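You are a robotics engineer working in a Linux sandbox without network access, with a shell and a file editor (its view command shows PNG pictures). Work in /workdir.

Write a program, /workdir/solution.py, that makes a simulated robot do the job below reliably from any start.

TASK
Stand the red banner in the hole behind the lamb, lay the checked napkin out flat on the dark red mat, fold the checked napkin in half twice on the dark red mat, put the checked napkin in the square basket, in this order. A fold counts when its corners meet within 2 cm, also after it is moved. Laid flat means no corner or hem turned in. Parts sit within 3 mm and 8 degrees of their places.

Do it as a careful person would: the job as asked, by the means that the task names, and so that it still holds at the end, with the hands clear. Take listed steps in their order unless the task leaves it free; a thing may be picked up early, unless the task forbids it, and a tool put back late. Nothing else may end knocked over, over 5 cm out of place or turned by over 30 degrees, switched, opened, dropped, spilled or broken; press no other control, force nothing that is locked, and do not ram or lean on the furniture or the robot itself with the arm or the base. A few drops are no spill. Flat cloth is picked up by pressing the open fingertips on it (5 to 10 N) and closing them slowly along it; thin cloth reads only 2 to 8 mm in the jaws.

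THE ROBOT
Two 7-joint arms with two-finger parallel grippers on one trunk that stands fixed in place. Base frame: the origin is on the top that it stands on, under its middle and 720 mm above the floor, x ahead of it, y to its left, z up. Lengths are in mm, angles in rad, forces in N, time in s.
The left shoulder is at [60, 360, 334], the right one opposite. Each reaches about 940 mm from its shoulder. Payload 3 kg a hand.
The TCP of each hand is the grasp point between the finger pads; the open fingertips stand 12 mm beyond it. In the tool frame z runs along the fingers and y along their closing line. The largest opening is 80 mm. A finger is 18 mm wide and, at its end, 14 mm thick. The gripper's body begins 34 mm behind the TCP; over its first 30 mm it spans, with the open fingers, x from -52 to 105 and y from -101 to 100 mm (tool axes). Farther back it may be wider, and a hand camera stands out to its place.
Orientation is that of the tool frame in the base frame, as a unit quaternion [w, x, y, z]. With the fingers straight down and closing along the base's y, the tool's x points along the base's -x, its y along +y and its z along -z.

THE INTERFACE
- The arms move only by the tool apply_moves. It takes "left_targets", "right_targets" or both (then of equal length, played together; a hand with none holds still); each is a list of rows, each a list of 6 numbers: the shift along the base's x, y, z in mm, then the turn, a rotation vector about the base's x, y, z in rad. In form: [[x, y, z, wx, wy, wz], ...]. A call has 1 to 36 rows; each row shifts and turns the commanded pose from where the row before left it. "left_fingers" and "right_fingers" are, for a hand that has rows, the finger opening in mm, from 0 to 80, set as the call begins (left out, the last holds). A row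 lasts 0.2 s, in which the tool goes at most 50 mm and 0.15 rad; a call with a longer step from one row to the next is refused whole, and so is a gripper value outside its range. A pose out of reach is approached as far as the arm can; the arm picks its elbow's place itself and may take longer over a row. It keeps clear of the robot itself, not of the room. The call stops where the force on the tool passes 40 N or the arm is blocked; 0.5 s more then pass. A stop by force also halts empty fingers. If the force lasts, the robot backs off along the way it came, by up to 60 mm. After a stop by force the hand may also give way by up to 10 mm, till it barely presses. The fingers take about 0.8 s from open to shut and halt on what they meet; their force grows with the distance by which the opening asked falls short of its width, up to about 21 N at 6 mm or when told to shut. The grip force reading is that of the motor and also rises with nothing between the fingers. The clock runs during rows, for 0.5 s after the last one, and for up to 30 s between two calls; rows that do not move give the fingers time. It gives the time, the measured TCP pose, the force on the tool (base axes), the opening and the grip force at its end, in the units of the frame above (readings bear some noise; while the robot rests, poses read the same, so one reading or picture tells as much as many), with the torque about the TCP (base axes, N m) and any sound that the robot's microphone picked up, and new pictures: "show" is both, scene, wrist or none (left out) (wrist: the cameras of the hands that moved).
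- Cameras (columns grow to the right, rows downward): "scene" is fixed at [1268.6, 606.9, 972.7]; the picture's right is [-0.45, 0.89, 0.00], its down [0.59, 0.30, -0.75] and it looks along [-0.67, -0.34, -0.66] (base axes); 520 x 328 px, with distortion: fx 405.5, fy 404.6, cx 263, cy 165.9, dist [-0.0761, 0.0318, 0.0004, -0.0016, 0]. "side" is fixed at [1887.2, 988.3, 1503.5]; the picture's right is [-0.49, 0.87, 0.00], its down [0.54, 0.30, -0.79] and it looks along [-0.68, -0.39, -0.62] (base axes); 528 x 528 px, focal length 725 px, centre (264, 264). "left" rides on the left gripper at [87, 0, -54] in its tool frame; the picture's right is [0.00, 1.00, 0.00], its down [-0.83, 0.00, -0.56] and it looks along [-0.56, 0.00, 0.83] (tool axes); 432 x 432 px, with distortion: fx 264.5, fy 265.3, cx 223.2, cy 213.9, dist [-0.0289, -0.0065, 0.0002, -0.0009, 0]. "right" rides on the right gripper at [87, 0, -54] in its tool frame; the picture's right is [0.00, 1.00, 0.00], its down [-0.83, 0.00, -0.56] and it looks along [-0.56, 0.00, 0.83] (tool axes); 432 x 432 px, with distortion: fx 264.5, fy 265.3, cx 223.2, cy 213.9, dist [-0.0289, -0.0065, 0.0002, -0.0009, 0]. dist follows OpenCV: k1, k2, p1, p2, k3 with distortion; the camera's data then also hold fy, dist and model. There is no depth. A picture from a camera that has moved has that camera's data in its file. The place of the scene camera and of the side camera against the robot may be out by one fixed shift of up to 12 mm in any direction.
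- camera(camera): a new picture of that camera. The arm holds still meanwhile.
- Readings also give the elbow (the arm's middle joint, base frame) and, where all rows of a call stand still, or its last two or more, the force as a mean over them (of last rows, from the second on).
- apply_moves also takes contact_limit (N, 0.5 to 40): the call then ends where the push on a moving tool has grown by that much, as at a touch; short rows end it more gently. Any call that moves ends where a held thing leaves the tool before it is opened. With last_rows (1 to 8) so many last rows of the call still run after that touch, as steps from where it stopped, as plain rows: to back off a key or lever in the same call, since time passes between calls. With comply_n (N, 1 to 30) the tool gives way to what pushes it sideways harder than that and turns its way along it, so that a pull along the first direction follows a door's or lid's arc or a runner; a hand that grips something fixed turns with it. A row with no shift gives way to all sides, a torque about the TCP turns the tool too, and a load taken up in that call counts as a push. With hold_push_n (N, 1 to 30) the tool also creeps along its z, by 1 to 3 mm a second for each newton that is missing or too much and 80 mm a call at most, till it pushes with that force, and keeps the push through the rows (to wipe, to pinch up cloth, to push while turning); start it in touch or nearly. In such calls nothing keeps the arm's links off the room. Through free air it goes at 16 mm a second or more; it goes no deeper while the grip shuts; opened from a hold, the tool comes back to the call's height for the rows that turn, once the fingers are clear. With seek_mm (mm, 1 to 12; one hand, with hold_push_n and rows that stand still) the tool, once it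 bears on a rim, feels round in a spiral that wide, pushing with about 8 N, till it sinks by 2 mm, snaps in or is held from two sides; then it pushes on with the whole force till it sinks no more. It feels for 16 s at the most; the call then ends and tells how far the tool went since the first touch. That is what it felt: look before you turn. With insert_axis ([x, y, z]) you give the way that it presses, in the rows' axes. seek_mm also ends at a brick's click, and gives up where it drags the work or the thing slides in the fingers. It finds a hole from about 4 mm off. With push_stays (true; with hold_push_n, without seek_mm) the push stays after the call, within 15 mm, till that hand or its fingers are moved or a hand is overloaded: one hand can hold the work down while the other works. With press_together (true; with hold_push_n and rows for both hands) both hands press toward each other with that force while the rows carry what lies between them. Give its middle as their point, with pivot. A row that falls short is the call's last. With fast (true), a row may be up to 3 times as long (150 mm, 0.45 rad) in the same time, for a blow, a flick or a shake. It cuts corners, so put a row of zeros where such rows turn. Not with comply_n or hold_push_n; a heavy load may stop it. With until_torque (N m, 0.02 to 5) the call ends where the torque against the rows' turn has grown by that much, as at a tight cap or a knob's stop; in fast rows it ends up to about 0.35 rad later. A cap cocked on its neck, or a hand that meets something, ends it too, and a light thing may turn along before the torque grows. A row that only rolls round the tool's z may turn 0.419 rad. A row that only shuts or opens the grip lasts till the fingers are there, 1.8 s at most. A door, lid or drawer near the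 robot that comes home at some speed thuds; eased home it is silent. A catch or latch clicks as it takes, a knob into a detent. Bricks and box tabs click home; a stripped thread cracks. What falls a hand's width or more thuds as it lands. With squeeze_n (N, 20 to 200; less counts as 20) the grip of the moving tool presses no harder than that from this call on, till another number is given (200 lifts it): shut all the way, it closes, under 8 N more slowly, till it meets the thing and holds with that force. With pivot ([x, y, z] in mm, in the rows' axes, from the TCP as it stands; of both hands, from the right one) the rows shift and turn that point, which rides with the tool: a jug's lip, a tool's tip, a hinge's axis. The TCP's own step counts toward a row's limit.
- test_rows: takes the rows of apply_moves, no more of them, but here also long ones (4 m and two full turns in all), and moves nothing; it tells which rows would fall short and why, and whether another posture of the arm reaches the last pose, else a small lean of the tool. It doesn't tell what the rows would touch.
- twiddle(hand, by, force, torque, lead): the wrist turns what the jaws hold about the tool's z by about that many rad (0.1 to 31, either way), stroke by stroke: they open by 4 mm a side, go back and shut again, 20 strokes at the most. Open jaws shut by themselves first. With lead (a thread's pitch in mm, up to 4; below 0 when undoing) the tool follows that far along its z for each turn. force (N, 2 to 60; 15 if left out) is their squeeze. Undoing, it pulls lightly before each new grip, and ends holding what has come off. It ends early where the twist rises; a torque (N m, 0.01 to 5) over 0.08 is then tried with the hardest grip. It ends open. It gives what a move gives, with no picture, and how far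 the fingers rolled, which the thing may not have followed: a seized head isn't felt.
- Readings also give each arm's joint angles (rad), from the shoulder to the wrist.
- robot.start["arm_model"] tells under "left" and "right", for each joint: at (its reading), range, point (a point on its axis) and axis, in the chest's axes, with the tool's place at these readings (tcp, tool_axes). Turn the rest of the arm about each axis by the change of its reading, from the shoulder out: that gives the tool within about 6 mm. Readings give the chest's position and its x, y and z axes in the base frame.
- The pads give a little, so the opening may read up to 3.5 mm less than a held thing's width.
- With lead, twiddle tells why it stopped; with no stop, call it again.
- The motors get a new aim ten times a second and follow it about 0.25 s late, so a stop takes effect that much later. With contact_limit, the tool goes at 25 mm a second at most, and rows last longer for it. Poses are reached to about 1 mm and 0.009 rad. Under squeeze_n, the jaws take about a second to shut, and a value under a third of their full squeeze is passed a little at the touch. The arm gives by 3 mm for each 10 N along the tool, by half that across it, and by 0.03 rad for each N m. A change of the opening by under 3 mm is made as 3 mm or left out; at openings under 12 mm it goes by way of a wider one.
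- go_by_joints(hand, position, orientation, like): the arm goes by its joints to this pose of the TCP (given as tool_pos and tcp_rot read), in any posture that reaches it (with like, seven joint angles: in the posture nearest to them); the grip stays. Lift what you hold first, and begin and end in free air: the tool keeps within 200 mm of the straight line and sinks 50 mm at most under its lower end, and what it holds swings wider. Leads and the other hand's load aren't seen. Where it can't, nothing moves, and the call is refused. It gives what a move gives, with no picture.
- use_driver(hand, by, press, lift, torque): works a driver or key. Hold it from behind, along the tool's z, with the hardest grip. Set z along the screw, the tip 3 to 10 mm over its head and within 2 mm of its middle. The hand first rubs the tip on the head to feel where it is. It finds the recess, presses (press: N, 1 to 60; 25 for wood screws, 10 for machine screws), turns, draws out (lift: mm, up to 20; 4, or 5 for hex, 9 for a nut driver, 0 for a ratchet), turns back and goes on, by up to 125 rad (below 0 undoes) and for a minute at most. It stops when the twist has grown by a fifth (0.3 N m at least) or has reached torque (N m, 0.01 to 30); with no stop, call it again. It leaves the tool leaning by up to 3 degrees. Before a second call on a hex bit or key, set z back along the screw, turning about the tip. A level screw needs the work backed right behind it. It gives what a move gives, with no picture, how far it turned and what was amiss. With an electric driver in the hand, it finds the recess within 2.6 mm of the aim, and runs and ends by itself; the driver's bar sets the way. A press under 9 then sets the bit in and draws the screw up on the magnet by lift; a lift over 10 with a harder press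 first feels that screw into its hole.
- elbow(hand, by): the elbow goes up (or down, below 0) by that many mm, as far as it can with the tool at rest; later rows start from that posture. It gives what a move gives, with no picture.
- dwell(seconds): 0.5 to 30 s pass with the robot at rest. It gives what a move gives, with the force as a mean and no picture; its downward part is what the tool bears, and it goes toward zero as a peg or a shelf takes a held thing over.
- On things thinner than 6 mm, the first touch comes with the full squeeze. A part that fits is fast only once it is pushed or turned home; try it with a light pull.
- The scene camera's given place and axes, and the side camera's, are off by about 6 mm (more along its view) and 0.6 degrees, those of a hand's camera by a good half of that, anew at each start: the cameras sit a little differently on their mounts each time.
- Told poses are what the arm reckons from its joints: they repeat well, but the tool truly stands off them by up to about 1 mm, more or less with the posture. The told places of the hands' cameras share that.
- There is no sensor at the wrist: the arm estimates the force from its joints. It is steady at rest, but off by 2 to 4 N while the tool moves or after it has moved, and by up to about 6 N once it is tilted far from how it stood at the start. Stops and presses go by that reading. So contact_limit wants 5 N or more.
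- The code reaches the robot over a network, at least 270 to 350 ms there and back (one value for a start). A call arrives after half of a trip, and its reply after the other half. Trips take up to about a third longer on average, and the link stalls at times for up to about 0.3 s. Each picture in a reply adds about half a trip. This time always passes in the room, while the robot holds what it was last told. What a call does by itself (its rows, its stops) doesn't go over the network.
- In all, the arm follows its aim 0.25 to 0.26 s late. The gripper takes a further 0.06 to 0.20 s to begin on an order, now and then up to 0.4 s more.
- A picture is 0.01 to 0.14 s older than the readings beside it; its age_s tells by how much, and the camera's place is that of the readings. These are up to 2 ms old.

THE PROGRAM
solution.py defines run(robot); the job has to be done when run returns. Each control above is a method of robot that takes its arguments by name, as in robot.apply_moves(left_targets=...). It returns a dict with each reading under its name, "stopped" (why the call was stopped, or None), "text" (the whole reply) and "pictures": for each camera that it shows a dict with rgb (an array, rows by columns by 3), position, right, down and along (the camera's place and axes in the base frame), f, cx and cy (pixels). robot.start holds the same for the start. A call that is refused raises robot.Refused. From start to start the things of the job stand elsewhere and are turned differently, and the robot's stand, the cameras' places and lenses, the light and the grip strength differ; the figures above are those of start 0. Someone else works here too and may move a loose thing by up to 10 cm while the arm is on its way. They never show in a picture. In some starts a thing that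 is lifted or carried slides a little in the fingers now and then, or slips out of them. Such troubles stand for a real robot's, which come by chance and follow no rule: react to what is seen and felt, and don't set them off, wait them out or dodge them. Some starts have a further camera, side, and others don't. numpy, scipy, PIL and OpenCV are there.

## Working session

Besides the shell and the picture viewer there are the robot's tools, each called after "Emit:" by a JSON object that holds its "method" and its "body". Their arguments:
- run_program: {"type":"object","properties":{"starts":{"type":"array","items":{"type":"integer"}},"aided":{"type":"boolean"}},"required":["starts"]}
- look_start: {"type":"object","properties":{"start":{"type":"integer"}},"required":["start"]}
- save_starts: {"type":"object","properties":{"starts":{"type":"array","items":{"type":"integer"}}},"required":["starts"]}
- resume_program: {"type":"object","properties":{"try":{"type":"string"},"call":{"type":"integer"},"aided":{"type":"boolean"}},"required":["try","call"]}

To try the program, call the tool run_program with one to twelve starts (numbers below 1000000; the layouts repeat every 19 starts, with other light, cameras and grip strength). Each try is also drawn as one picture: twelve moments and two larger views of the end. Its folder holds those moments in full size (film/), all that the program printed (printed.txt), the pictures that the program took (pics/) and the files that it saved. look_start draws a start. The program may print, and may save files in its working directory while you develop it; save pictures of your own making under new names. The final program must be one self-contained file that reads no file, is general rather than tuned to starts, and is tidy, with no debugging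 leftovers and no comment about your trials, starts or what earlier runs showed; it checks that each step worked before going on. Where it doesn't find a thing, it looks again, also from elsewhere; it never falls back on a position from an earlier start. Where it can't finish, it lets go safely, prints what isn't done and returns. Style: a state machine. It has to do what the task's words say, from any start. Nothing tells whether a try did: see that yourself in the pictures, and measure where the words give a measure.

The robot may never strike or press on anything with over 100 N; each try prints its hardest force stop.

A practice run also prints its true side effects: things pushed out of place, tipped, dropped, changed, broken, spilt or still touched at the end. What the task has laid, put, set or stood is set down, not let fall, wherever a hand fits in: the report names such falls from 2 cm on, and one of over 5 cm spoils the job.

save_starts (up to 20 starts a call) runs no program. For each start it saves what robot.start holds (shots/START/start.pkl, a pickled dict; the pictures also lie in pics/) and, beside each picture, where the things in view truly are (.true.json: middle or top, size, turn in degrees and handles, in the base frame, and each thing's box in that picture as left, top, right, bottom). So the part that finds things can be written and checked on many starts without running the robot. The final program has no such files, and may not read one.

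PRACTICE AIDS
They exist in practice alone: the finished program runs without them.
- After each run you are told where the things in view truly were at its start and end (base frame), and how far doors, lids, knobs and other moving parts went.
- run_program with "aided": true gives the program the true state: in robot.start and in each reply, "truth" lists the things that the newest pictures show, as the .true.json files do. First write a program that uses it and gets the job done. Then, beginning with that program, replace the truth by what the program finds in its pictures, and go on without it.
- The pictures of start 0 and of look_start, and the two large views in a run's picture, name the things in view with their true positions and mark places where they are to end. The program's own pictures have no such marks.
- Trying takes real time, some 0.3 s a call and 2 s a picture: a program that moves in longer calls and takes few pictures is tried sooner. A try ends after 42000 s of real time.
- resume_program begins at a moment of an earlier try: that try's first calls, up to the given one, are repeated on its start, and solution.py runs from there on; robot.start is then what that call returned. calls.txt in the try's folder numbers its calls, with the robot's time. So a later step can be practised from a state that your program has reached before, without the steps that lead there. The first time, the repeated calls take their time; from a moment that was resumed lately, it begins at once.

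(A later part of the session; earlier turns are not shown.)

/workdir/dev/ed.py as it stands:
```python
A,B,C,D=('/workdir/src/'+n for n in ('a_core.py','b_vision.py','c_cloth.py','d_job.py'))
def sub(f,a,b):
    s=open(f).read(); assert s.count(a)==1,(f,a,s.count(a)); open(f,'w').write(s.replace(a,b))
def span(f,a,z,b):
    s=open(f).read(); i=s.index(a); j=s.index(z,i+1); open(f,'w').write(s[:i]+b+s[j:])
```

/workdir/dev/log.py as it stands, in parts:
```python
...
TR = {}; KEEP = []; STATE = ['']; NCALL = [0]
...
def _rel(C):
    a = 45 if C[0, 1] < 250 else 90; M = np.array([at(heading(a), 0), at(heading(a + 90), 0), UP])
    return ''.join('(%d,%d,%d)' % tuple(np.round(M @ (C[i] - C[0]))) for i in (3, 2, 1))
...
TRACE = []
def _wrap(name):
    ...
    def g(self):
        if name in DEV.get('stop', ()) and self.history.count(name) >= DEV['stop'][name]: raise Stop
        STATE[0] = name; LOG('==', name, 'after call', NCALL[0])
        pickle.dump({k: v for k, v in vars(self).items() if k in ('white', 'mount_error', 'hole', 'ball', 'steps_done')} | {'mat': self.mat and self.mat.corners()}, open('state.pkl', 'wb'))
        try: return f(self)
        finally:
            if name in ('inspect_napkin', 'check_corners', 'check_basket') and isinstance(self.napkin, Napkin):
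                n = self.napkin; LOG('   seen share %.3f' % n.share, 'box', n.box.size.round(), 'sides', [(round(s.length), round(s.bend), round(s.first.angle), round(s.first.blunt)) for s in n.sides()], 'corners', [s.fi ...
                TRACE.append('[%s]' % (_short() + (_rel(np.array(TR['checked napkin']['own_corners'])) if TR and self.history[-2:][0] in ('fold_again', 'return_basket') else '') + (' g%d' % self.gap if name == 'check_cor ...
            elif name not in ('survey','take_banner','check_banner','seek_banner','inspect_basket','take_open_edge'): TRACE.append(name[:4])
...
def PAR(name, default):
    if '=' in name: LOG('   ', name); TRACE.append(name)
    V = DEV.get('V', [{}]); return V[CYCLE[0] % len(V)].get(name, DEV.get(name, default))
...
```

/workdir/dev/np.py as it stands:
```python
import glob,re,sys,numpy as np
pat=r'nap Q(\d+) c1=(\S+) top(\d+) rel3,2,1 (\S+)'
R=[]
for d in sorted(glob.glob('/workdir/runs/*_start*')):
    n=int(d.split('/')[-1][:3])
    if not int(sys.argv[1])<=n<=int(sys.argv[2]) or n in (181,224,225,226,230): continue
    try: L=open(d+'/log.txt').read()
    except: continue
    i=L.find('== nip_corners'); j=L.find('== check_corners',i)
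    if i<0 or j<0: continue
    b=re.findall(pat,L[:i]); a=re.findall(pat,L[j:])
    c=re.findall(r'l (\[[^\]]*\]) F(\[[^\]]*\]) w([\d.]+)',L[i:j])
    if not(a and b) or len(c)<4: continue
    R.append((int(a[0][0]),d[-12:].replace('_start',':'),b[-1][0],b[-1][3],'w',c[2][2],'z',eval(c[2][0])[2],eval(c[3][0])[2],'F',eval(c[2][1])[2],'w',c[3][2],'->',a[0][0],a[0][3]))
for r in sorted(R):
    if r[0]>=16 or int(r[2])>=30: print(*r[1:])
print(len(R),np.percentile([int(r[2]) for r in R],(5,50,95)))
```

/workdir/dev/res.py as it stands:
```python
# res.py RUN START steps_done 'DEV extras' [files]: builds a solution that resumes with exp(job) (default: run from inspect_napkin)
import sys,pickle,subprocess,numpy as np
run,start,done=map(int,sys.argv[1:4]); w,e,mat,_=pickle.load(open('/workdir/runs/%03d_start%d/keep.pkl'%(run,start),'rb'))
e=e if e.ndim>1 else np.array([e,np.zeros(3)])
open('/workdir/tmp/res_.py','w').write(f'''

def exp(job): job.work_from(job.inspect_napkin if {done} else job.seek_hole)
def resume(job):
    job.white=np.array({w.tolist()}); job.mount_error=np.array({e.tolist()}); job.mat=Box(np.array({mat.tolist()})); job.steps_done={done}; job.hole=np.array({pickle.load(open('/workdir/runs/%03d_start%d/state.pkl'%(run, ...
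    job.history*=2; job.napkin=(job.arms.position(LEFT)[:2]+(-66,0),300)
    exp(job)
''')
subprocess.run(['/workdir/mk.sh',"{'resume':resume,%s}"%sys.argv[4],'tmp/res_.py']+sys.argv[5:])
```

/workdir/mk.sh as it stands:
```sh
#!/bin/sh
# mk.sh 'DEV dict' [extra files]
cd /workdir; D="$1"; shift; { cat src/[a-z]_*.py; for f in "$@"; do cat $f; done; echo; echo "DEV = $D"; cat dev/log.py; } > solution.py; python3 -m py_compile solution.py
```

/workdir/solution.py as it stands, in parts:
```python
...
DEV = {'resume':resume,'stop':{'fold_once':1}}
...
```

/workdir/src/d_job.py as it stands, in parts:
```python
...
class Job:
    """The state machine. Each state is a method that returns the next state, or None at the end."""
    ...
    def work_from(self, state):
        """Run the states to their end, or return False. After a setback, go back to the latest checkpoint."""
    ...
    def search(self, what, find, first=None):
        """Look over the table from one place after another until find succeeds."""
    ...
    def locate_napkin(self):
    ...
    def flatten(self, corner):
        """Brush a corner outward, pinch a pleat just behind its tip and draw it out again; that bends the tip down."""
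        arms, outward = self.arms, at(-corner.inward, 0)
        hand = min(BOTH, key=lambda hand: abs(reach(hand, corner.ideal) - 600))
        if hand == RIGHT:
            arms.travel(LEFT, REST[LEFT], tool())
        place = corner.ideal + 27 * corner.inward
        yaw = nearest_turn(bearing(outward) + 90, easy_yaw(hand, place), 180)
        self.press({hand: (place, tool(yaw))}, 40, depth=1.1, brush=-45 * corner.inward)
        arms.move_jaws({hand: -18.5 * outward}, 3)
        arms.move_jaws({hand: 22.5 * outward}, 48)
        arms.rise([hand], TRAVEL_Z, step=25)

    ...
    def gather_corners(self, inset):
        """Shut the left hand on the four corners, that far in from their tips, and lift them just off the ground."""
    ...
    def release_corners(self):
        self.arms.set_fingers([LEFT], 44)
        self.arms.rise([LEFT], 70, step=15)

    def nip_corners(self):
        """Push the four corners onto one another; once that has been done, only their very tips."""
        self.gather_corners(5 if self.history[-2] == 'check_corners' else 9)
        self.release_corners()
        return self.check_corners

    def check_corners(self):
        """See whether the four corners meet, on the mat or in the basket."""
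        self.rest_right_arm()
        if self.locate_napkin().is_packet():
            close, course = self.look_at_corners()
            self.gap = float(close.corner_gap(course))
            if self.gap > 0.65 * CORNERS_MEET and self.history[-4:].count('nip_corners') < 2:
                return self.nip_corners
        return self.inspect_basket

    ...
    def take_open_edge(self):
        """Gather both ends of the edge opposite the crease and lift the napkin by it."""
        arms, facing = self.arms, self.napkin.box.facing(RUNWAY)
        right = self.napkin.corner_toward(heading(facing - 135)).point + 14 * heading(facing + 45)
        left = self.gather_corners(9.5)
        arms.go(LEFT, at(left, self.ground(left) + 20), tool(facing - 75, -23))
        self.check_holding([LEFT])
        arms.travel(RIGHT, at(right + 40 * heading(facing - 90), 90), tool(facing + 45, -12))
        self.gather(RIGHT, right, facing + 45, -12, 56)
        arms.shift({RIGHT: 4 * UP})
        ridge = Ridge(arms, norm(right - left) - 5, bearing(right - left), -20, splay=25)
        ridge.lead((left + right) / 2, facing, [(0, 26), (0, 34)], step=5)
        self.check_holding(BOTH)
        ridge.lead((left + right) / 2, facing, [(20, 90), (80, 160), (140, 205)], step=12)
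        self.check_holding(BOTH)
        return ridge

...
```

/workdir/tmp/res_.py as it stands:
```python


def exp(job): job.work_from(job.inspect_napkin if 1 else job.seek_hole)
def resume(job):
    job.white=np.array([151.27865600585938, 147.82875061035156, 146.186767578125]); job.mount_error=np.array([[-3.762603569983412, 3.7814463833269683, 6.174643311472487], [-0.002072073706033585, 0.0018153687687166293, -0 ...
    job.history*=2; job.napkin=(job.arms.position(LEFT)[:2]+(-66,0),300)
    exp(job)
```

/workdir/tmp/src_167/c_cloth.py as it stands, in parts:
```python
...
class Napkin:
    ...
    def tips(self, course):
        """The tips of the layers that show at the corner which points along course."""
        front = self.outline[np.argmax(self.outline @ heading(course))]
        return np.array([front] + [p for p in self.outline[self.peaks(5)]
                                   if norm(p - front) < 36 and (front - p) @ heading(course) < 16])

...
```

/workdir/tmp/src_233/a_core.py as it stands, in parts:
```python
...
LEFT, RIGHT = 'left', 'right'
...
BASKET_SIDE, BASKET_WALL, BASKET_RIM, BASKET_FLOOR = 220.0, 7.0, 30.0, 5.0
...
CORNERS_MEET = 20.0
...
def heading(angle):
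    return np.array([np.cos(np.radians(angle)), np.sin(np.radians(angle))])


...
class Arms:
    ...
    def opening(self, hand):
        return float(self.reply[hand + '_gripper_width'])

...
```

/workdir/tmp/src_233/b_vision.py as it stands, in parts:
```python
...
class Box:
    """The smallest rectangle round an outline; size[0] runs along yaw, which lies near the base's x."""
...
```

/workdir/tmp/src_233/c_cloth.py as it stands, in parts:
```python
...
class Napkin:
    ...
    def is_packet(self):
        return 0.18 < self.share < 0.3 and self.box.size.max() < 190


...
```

```bash
cd /workdir && sed -i 's/depth=1.1, brush/depth=1.2, brush/' src/d_job.py && grep '^==' runs/233_start452/log.txt | sed 's/== //; s/ after call//' | tr '\n' ';' | cut -c250-; grep 'nap Q' runs/233_start452/log.txt | head; cat > dev/x80.py <<'EOF'

_gc = Job.gather_corners
Job.gather_corners = lambda self, inset: _gc(self, PAR('inset', 9.5) if inset == 9.5 else inset)
def exp(job):
    job.napkin = (np.array([450, -120]), 220); job.locate_napkin()
    t = TR['square basket']; job.basket = Box(np.array(t['centre'][:2]) + BASKET_SIDE / np.sqrt(2) * heading(t['yaw'] + np.arange(45, 360, 90)).T)
    job.work_from(job.lay_in_basket)
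EOF
python3 dev/res.py 233 452 4 "'stop':{'inspect_basket':1,'nip_corners':1},'inset':12.5" dev/x80.py
```

```text
;inspect_napkin 90;nip_corners 93;check_corners 100;inspect_basket 102;bring_basket 104;check_corners 112;inspect_basket 114;bring_basket 116;inspect_basket 124;lay_in_basket 126;take_open_edge 126;check_corners 147;inspect_basket 150;check_basket 152;return_basket 153;check_basket 161;
      nap Q20 c1=359,-131,10 top29 rel3,2,1 (-8,-13,0)(-18,-9,2)(-11,-13,5)
      nap Q9 c1=357,-124,12 top30 rel3,2,1 (1,-3,1)(-6,3,1)(1,4,7)
```

Emit:
{"method": "resume_program", "body": {"try": "233_start452", "call": 126, "aided": true}}

```text
start 452: the program ran to its end; ended at 477 s after 25 calls; force stops 0; side effects: napkin basket was pushed out of place; picture: runs/240_start452/film.png
truly, at the start (base frame, mm): plaster lamb middle [286.0, 211.0, 40.0], turned -159.0 degrees; easter banner middle [460.0, 209.0, 73.0], turned -105.0 degrees; checked napkin middle [599.0, 322.0, 11.0], its own corners [[504.0, 440.0, 1.0], [507.0, 224.0, 1.0], [690.0, 192.0, 1.0], [683.0, 427.0, 1.0]], 48% lying open; dark red mat top [432.0, -155.0, 4.0], turned -90.0 degrees; square basket top [361.0, 413.0, 5.0], turned -90.0 degrees; square basket middle [361.0, 413.0, 15.0], turned -90.0 degrees; dark red mat middle [432.0, -155.0, 2.0], turned -90.0 degrees; banner block middle [467.0, 235.0, 12.0], turned -105.0 degrees
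truly, at the end (base frame, mm): plaster lamb middle [286.0, 211.0, 40.0], turned -159.0 degrees; easter banner middle [352.0, 215.0, 71.0], turned -25.0 degrees; checked napkin middle [606.0, 20.0, 17.0], its own corners [[519.0, 35.0, 10.0], [523.0, 29.0, 18.0], [508.0, 24.0, 12.0], [516.0, 19.0, 14.0]], 25% lying open; dark red mat top [432.0, -155.0, 4.0], turned -90.0 degrees; square basket top [615.0, 16.0, 9.0], turned -139.0 degrees; square basket middle [615.0, 16.0, 19.0], turned -139.0 degrees; dark red mat middle [432.0, -155.0, 2.0], turned -90.0 degrees; banner block middle [467.0, 235.0, 12.0], turned -105.0 degrees; small t-shirt middle [369.0, -584.0, 52.0], its own corners (two of the hem, then the upper outer ends) [[479.0, -559.0, 55.0], [476.0, -634.0, 49.0], [397.0, -651.0, 51.0], [400.0, -521.0, 52.0]], the middle of its top edge [480.0, -582.0, 51.0], 29% lying open; folded t-shirt middle [376.0, -582.0, 31.0], turned -89.0 degrees; folded t-shirt middle [387.0, -589.0, 10.0], turned -91.0 degrees
lay_ [0.25/17 g3] t=476 real 221
```

```bash
cd /workdir && cat > dev/bx.py <<'EOF'
import glob,re,sys,numpy as np
M=[];B=[];H=[]
for d in sorted(glob.glob('/workdir/runs/*_start*')):
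    n=int(d.split('/')[-1][:3])
    if not int(sys.argv[1])<=n<=int(sys.argv[2]): continue
    try: L=open(d+'/log.txt').read().split('\n')
    except: continue
    st='';inb=False;q=None
    for l in L:
        if l.startswith('=='):
            st=l.split()[1]
            if st=='lay_in_basket': inb=True
            if st=='fold_once': inb=False
        m=re.search(r'nap (Q(\d+))?',l)
        if m: q=int(m[2]) if m[2] else 99
        m=re.search(r'share (\S+) box \[([^\]]*)\]',l)
        if m and st in('check_corners','check_basket'):
            b=sorted(map(float,m[2].split()))
            (H if st=='check_basket' else B if inb else M).append((b[1],b[0],float(m[1]),q,d[-12:].replace('_start',':')))
for n,X in (('mat',M),('basket',B),('home',H)):
    print(n,len(X),np.percentile([x[0] for x in X],(0,50,90)),sorted(X,key=lambda x:x[0])[-7:])
print('end Q',sorted(x[3] for x in H if x[3]))
EOF
python3 dev/bx.py 170 233
```

```text
mat 199 [152. 160. 163.] [(165.0, 153.0, 0.255, 18, '181:388'), (165.0, 152.0, 0.249, 14, '228:431'), (165.0, 155.0, 0.26, 12, '233:457'), (167.0, 153.0, 0.252, 10, '222:433'), (170.0, 156.0, 0.263, 29, '224:435'), (172.0, 160.0, 0.269, 41, '225:431'), (172.0, 159.0, 0.268, 40, '225:431')]
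basket 155 [151. 156. 159.] [(160.0, 151.0, 0.235, 11, '223:436'), (161.0, 155.0, 0.251, 15, '173:297'), (161.0, 154.0, 0.25, 23, '174:312'), (161.0, 155.0, 0.236, 11, '177:342'), (161.0, 146.0, 0.209, 17, '208:400'), (162.0, 157.0, 0.243, 8, '208:402'), (188.0, 173.0, 0.286, 99, '233:452')]
home 261 [148. 155. 159.] [(161.0, 152.0, 0.231, 20, '182:390'), (161.0, 157.0, 0.243, 8, '208:402'), (161.0, 152.0, 0.236, 11, '223:436'), (162.0, 138.0, 0.214, 15, '171:292'), (162.0, 153.0, 0.25, 23, '174:312'), (180.0, 167.0, 0.276, 99, '233:452'), (188.0, 174.0, 0.287, 99, '233:452')]
end Q [5, 5, 6, 7, 7, 8, 8, 8, 8, 8, 8, 8, 9, 9, 9, 9, 9, 9, 9, 9, 9, 9, 9, 9, 10, 10, 10, 10, 10, 10, 10, 10, 10, 10, 10, 10, 10, 11, 11, 11, 11, 11, 11, 11, 11, 11, 11, 11, 11, 11, 11, 11, 11, 11, 11, 11, 11, 11, 11, 11, 11, 11, 11, 11, 12, 12, 12, 12, 12, 12, 12, 12, 12, 12, 12, 12, 12, 12, 12, 12, 12, 12, 12, 12, 12, 12, 12, 12, 12, 12, 12, 12, 13, 13, 13, 13, 13, 13, 13, 13, 13, 13, 13, 13, 13, 13, 13, 13, 13, 13, 13, 13, 13, 13, 13, 13, 13, 13, 13, 14, 14, 14, 14, 14, 14, 14, 14, 14, 14, 14, 14, 14, 14, 14, 14, 14, 14, 15, 15, 15, 15, 15, 15, 15, 15, 15, 15, 15, 15, 15, 15, 15, 15, 15, 15, 15, 15, 16, 16, 16, 16, 16, 16, 16, 16, 16, 16, 16, 16, 16, 17, 17, 17, 17, 17, 17, 17, 17, 17, 17, 17, 17, 17, 17, 17, 17, 17, 17, 17, 17, 17, 17, 17, 17, 18, 18, 18, 18, 18, 18, 18, 18, 18, 18, 18, 18, 18, 19, 19, 19, 19, 19, 20, 20, 20, 20, 20, 20, 21, 21, 21, 21, 21, 22, 22, 22, 22, 22, 23, 23, 23, 23, 23, 23, 23, 24, 24, 24, 24, 24, 24, 25, 25, 25, 27, 27, 27, 27, 27, 28, 29, 30, 30, 31, 31, 31, 37, 37, 99, 99, 99]
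```

```bash
cd /workdir && sed -n '/== fold_again/,/== inspect_basket/p' runs/233_start458/log.txt | grep -v '^  #.* | r' | cut -c1-150; cat runs/233_start458/printed.txt | cut -c1-500; python3 dev/np.py 200 233 | cut -c1-200
```

```text
== fold_again after call 76
  #77 t245 l [471.3, 22.3, 199.7] F[1, 0, 1] w46.1 j0.4 
  #78 t250 r [471.7, -100.4, 198.6] F[2, 0, -2] w45.9 j0.2 
== inspect_napkin after call 88
  #89 t287 r [520.0, -479.4, 300.7] F[1, 1, -2] w27.7 j-0.1 
  #90 t291 l [509.1, -126.3, 211.5] F[0, -1, 1] w79.9 j0.3 
      nap Q33 c1=358,-135,7 top26 rel3,2,1 (-10,-11,0)(-21,-26,0)(-16,-28,2)
   seen share 0.258 box [157. 170.] sides [(155, 8, 99, 4), (133, 10, 91, 2), (173, 19, 101, 7), (130, 8, 100, 6)] corners [[554.0, -140.0], [455.0, -
== nip_corners after call 90
  #91 t294 l [413.8, -104.8, 69.8] F[0, -1, 1] w79.9 j0.4 
  #92 t296 l [360.8, -120.3, 49.4] F[0, 1, 0] w68.0 j0.3 
  #93 t298 l [359.6, -121.6, 17.6] F[0, -1, 2] w68.0 j0.2 
  #94 t305 l [359.5, -121.8, 16.9] F[0, 0, 2] w2.3 j0.2 
  #95 t307 l [359.2, -121.7, 20.8] F[1, 0, 0] w2.3 j0.2 
  #96 t308 l [359.2, -121.8, 20.9] F[1, 0, 0] w44.1 j0.2 
  #97 t310 l [359.3, -121.1, 69.3] F[1, 0, 1] w44.1 j0.3 
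== check_corners after call 97
  #98 t312 l [517.8, -127.7, 211.1] F[0, -1, 2] w79.9 j0.3 
      nap Q21 c1=358,-138,8 top26 rel3,2,1 (-4,-4,-3)(-11,-18,-4)(-10,-18,-1)
  #99 t315 l [416.7, -120.4, 68.5] F[1, -2, 2] w79.9 j0.3 
   seen share 0.252 box [159. 157.] sides [(132, 8, 99, 7), (155, 8, 97, 4), (136, 3, 97, 6), (158, 14, 115, 6)] corners [[465.0, -234.0], [554.0, -13
== nip_corners after call 99
  #100 t318 l [416.8, -120.4, 68.7] F[0, 0, 1] w79.9 j0.3 
  #101 t320 l [358.7, -132.1, 48.5] F[1, 0, 0] w54.0 j0.2 
  #102 t323 l [359.4, -131.8, 17.7] F[0, -1, 1] w54.0 j0.2 
  #103 t326 l [359.5, -131.8, 17.9] F[1, -1, 1] w1.8 j0.2 
  #104 t327 l [359.5, -131.4, 21.2] F[1, -1, 1] w1.8 j0.2 
  #105 t328 l [359.6, -131.4, 21.1] F[1, -1, 0] w43.6 j0.2 
  #106 t330 l [358.7, -131.6, 69.8] F[1, -1, -1] w43.6 j0.2 
== check_corners after call 106
  #107 t333 l [519.6, -131.2, 211.8] F[1, 1, 1] w79.9 j0.2 
      nap Q24 c1=357,-147,9 top27 rel3,2,1 (-6,-8,-3)(-11,-21,-7)(-10,-20,-3)
  #108 t336 l [414.0, -126.3, 68.9] F[1, -1, 0] w79.9 j0.2 
   seen share 0.251 box [159. 157.] sides [(131, 9, 100, 6), (154, 8, 94, 3), (138, 4, 97, 8), (159, 15, 107, 6)] corners [[471.0, -235.0], [553.0, -1
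== inspect_basket after call 108
tidy_top_corner: stopped in row 7 (right hand): the force on the tool passed its limit at 82 N (the readings are from after the stop)
The job is done.
seek plan [0.48] fetc [0.76] spre [1.00] tidy Ur [1.00] fold [0.52/5,9] fold [0.27/33(-10,-11,0)(-21,-26,0)(-16,-28,2)] nip_ [0.27/21 g22] nip_ [0.27/24 g26] brin lay_ [0.24/13 g12] [0.24/13] retu [0.24/16(-9,-1,5)(-10,-10,2)(-12,-10,1)] t=506 real 958
222:443 30 (-11,-19,0)(-20,-23,1)(-14,-24,7) w 68.8 z 17.4 17.3 F 1 w 2.3 -> 10 (-1,-8,2)(-3,-7,5)(-4,-8,5)
233:447 32 (-8,-15,0)(-20,-25,2)(-14,-21,3) w 69.9 z 16.9 17.0 F 1 w 3.0 -> 11 (-1,-5,-4)(-4,-10,-4)(-4,-8,-2)
232:435 31 (-11,-11,0)(-15,-22,1)(-12,-28,8) w 62.5 z 17.3 17.3 F 2 w 2.0 -> 14 (-9,-2,-6)(-7,-7,-5)(-6,-13,-5)
223:435 30 (-7,-10,0)(-16,-21,2)(-6,-23,19) w 65.0 z 17.2 17.2 F 1 w 2.0 -> 15 (-4,-1,-2)(-3,-4,-3)(-4,-7,12)
218:415 24 (-8,-11,0)(-11,-22,1)(-6,-18,3) w 58.9 z 17.1 17.2 F -1 w 2.2 -> 16 (-4,-4,-7)(-3,-14,-8)(-4,-7,-4)
222:437 24 (-9,-13,0)(-14,-18,0)(-11,-21,8) w 63.9 z 17.2 17.2 F 4 w 1.9 -> 16 (-4,-3,2)(-4,-8,13)(-5,-5,15)
222:431 23 (-7,-14,0)(-16,-16,1)(-12,-15,4) w 67.9 z 17.8 18.0 F -2 w 2.7 -> 17 (-5,-9,0)(-9,-1,5)(-12,2,12)
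208:411 23 (-6,-13,0)(-12,-19,2)(-6,-22,4) w 61.8 z 18.4 18.0 F 1 w 1.6 -> 18 (-2,-12,1)(-3,-10,12)(-4,-13,12)
223:432 21 (-8,-17,0)(-17,-13,0)(-12,-15,3) w 63.5 z 17.1 17.3 F 0 w 2.2 -> 19 (0,-6,-7)(-6,3,-5)(-1,4,10)
208:400 29 (-8,-12,0)(-12,-25,2)(-7,-25,14) w 61.9 z 17.2 17.2 F 0 w 1.7 -> 20 (-4,-6,-6)(-6,-18,-7)(-5,-15,-7)
233:458 33 (-10,-11,0)(-21,-26,0)(-16,-28,2) w 68.0 z 17.6 16.9 F 2 w 2.3 -> 21 (-4,-4,-3)(-11,-18,-4)(-10,-18,-1)
222:435 18 (-8,-8,0)(-14,-11,0)(-11,-11,8) w 62.0 z 17.4 17.5 F 0 w 2.0 -> 23 (-4,-4,-5)(-9,-1,-4)(-8,-4,18)
223:431 25 (-8,-15,0)(-13,-16,0)(-5,-21,14) w 62.0 z 17.3 17.4 F 2 w 2.3 -> 24 (-2,-6,1)(-4,-8,-1)(-4,-12,21)
218:414 32 (-4,-11,1)(-11,-21,2)(-2,-23,22) w 57.8 z 17.3 17.4 F 2 w 1.9 -> 43 (-1,-3,1)(-2,-12,2)(5,-23,36)
64 [18.   24.   30.85]
```

```bash
cd /workdir && cat > dev/x81.py <<'EOF'

def exp(job):
    job.napkin = (np.array([450, -130]), 220); job.locate_napkin()
    for inset in DEV['insets']:
        job.gather_corners(inset); TRACE.append('nip%g w%.1f' % (inset, job.arms.opening(LEFT))); job.release_corners(); job.check_corners()
        TRACE.append(_rel(np.array(TR['checked napkin']['own_corners'])))
EOF
python3 dev/res.py 233 458 4 "'insets':(12,5,9)" dev/x81.py
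```

```text
(no output)
```

Emit:
{"method": "resume_program", "body": {"try": "233_start458", "call": 99, "aided": true}}

```text
start 458: the program ran to its end; ended at 383 s after 28 calls; force stops 1, the hardest at 82 N; side effects: none; picture: runs/241_start458/film.png
truly, at the start (base frame, mm): plaster lamb middle [277.0, 204.0, 40.0], turned -178.0 degrees; easter banner middle [411.0, 214.0, 73.0], turned -78.0 degrees; checked napkin middle [599.0, 322.0, 11.0], its own corners [[504.0, 440.0, 1.0], [507.0, 224.0, 1.0], [690.0, 192.0, 1.0], [683.0, 427.0, 1.0]], 48% lying open; dark red mat top [414.0, -145.0, 4.0], turned -89.0 degrees; square basket top [361.0, 413.0, 5.0], turned -90.0 degrees; square basket middle [361.0, 413.0, 15.0], turned -90.0 degrees; banner block middle [406.0, 241.0, 12.0], turned -78.0 degrees; white egg middle [546.0, 742.0, 71.0], turned 0.0 degrees; white egg middle [494.0, 794.0, 71.0], turned 0.0 degrees; dark red mat middle [414.0, -145.0, 2.0], turned -89.0 degrees; dye bowl middle [290.0, 750.0, 80.0], turned 0.0 degrees; boiled egg tray middle [520.0, 820.0, 50.0], turned 90.0 degrees; white egg middle [546.0, 846.0, 71.0], turned 0.0 degrees
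truly, at the end (base frame, mm): plaster lamb middle [277.0, 204.0, 40.0], turned -178.0 degrees; easter banner middle [345.0, 192.0, 71.0], turned -30.0 degrees; checked napkin middle [444.0, -132.0, 11.0], its own corners [[351.0, -128.0, 7.0], [350.0, -141.0, 11.0], [351.0, -140.0, 8.0], [347.0, -133.0, 7.0]], 25% lying open; dark red mat top [414.0, -145.0, 4.0], turned -89.0 degrees; square basket top [361.0, 413.0, 5.0], turned -90.0 degrees; dark red mat middle [414.0, -145.0, 2.0], turned -89.0 degrees; small t-shirt middle [369.0, -584.0, 52.0], its own corners (two of the hem, then the upper outer ends) [[479.0, -559.0, 55.0], [476.0, -634.0, 49.0], [397.0, -651.0, 51.0], [400.0, -521.0, 52.0]], the middle of its top edge [480.0, -582.0, 51.0], 29% lying open; folded t-shirt middle [376.0, -582.0, 31.0], turned -89.0 degrees; folded t-shirt middle [387.0, -589.0, 10.0], turned -91.0 degrees; banner block middle [405.0, 240.0, 12.0], turned -78.0 degrees
nip12 w3.8 [0.26/15 g14] (-8,-4,-2)(-10,-11,-3)(-10,-11,0) nip5 w2.5 [0.26/13 g13] (-6,-4,0)(-6,-11,-3)(-8,-10,0) nip9 w2.9 [0.25/14 g15] (-6,-1,0)(-8,-8,1)(-10,-8,4) t=383 real 101
```

```bash
cd /workdir && cat > dev/e56.py <<'EOF'
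from ed import *
sub(D,'''        """Push the four corners onto one another; once that has been done, only their very tips."""
        self.gather_corners(5 if self.history[-2] == 'check_corners' else 9)
''','''        """Push the four corners onto one another; where they nearly meet already, only their very tips."""
        measured = self.history[-2] == 'check_corners'
        self.gather_corners(np.interp(self.gap, (15, CORNERS_MEET), (5, 12)) if measured else 9)
''')
sub(D,'''            if self.gap > 0.65 * CORNERS_MEET and self.history[-4:].count('nip_corners') < 2:
''','''            if self.gap > (0.65, 0.65, 0.9, np.inf)[self.history[-6:].count('nip_corners')] * CORNERS_MEET:
''')
sub(D,'self.gather_corners(9.5)','self.gather_corners(10.5)')
sub(C,'return 0.18 < self.share < 0.3 and self.box.size.max() < 190','return 0.18 < self.share < 0.3 and self.box.size.max() < 175')
EOF
cd dev && PYTHONPATH=. python3 e56.py; cd ..; ./mk.sh "{}"; cp -r src tmp/src_242
```

```text
(no output)
```

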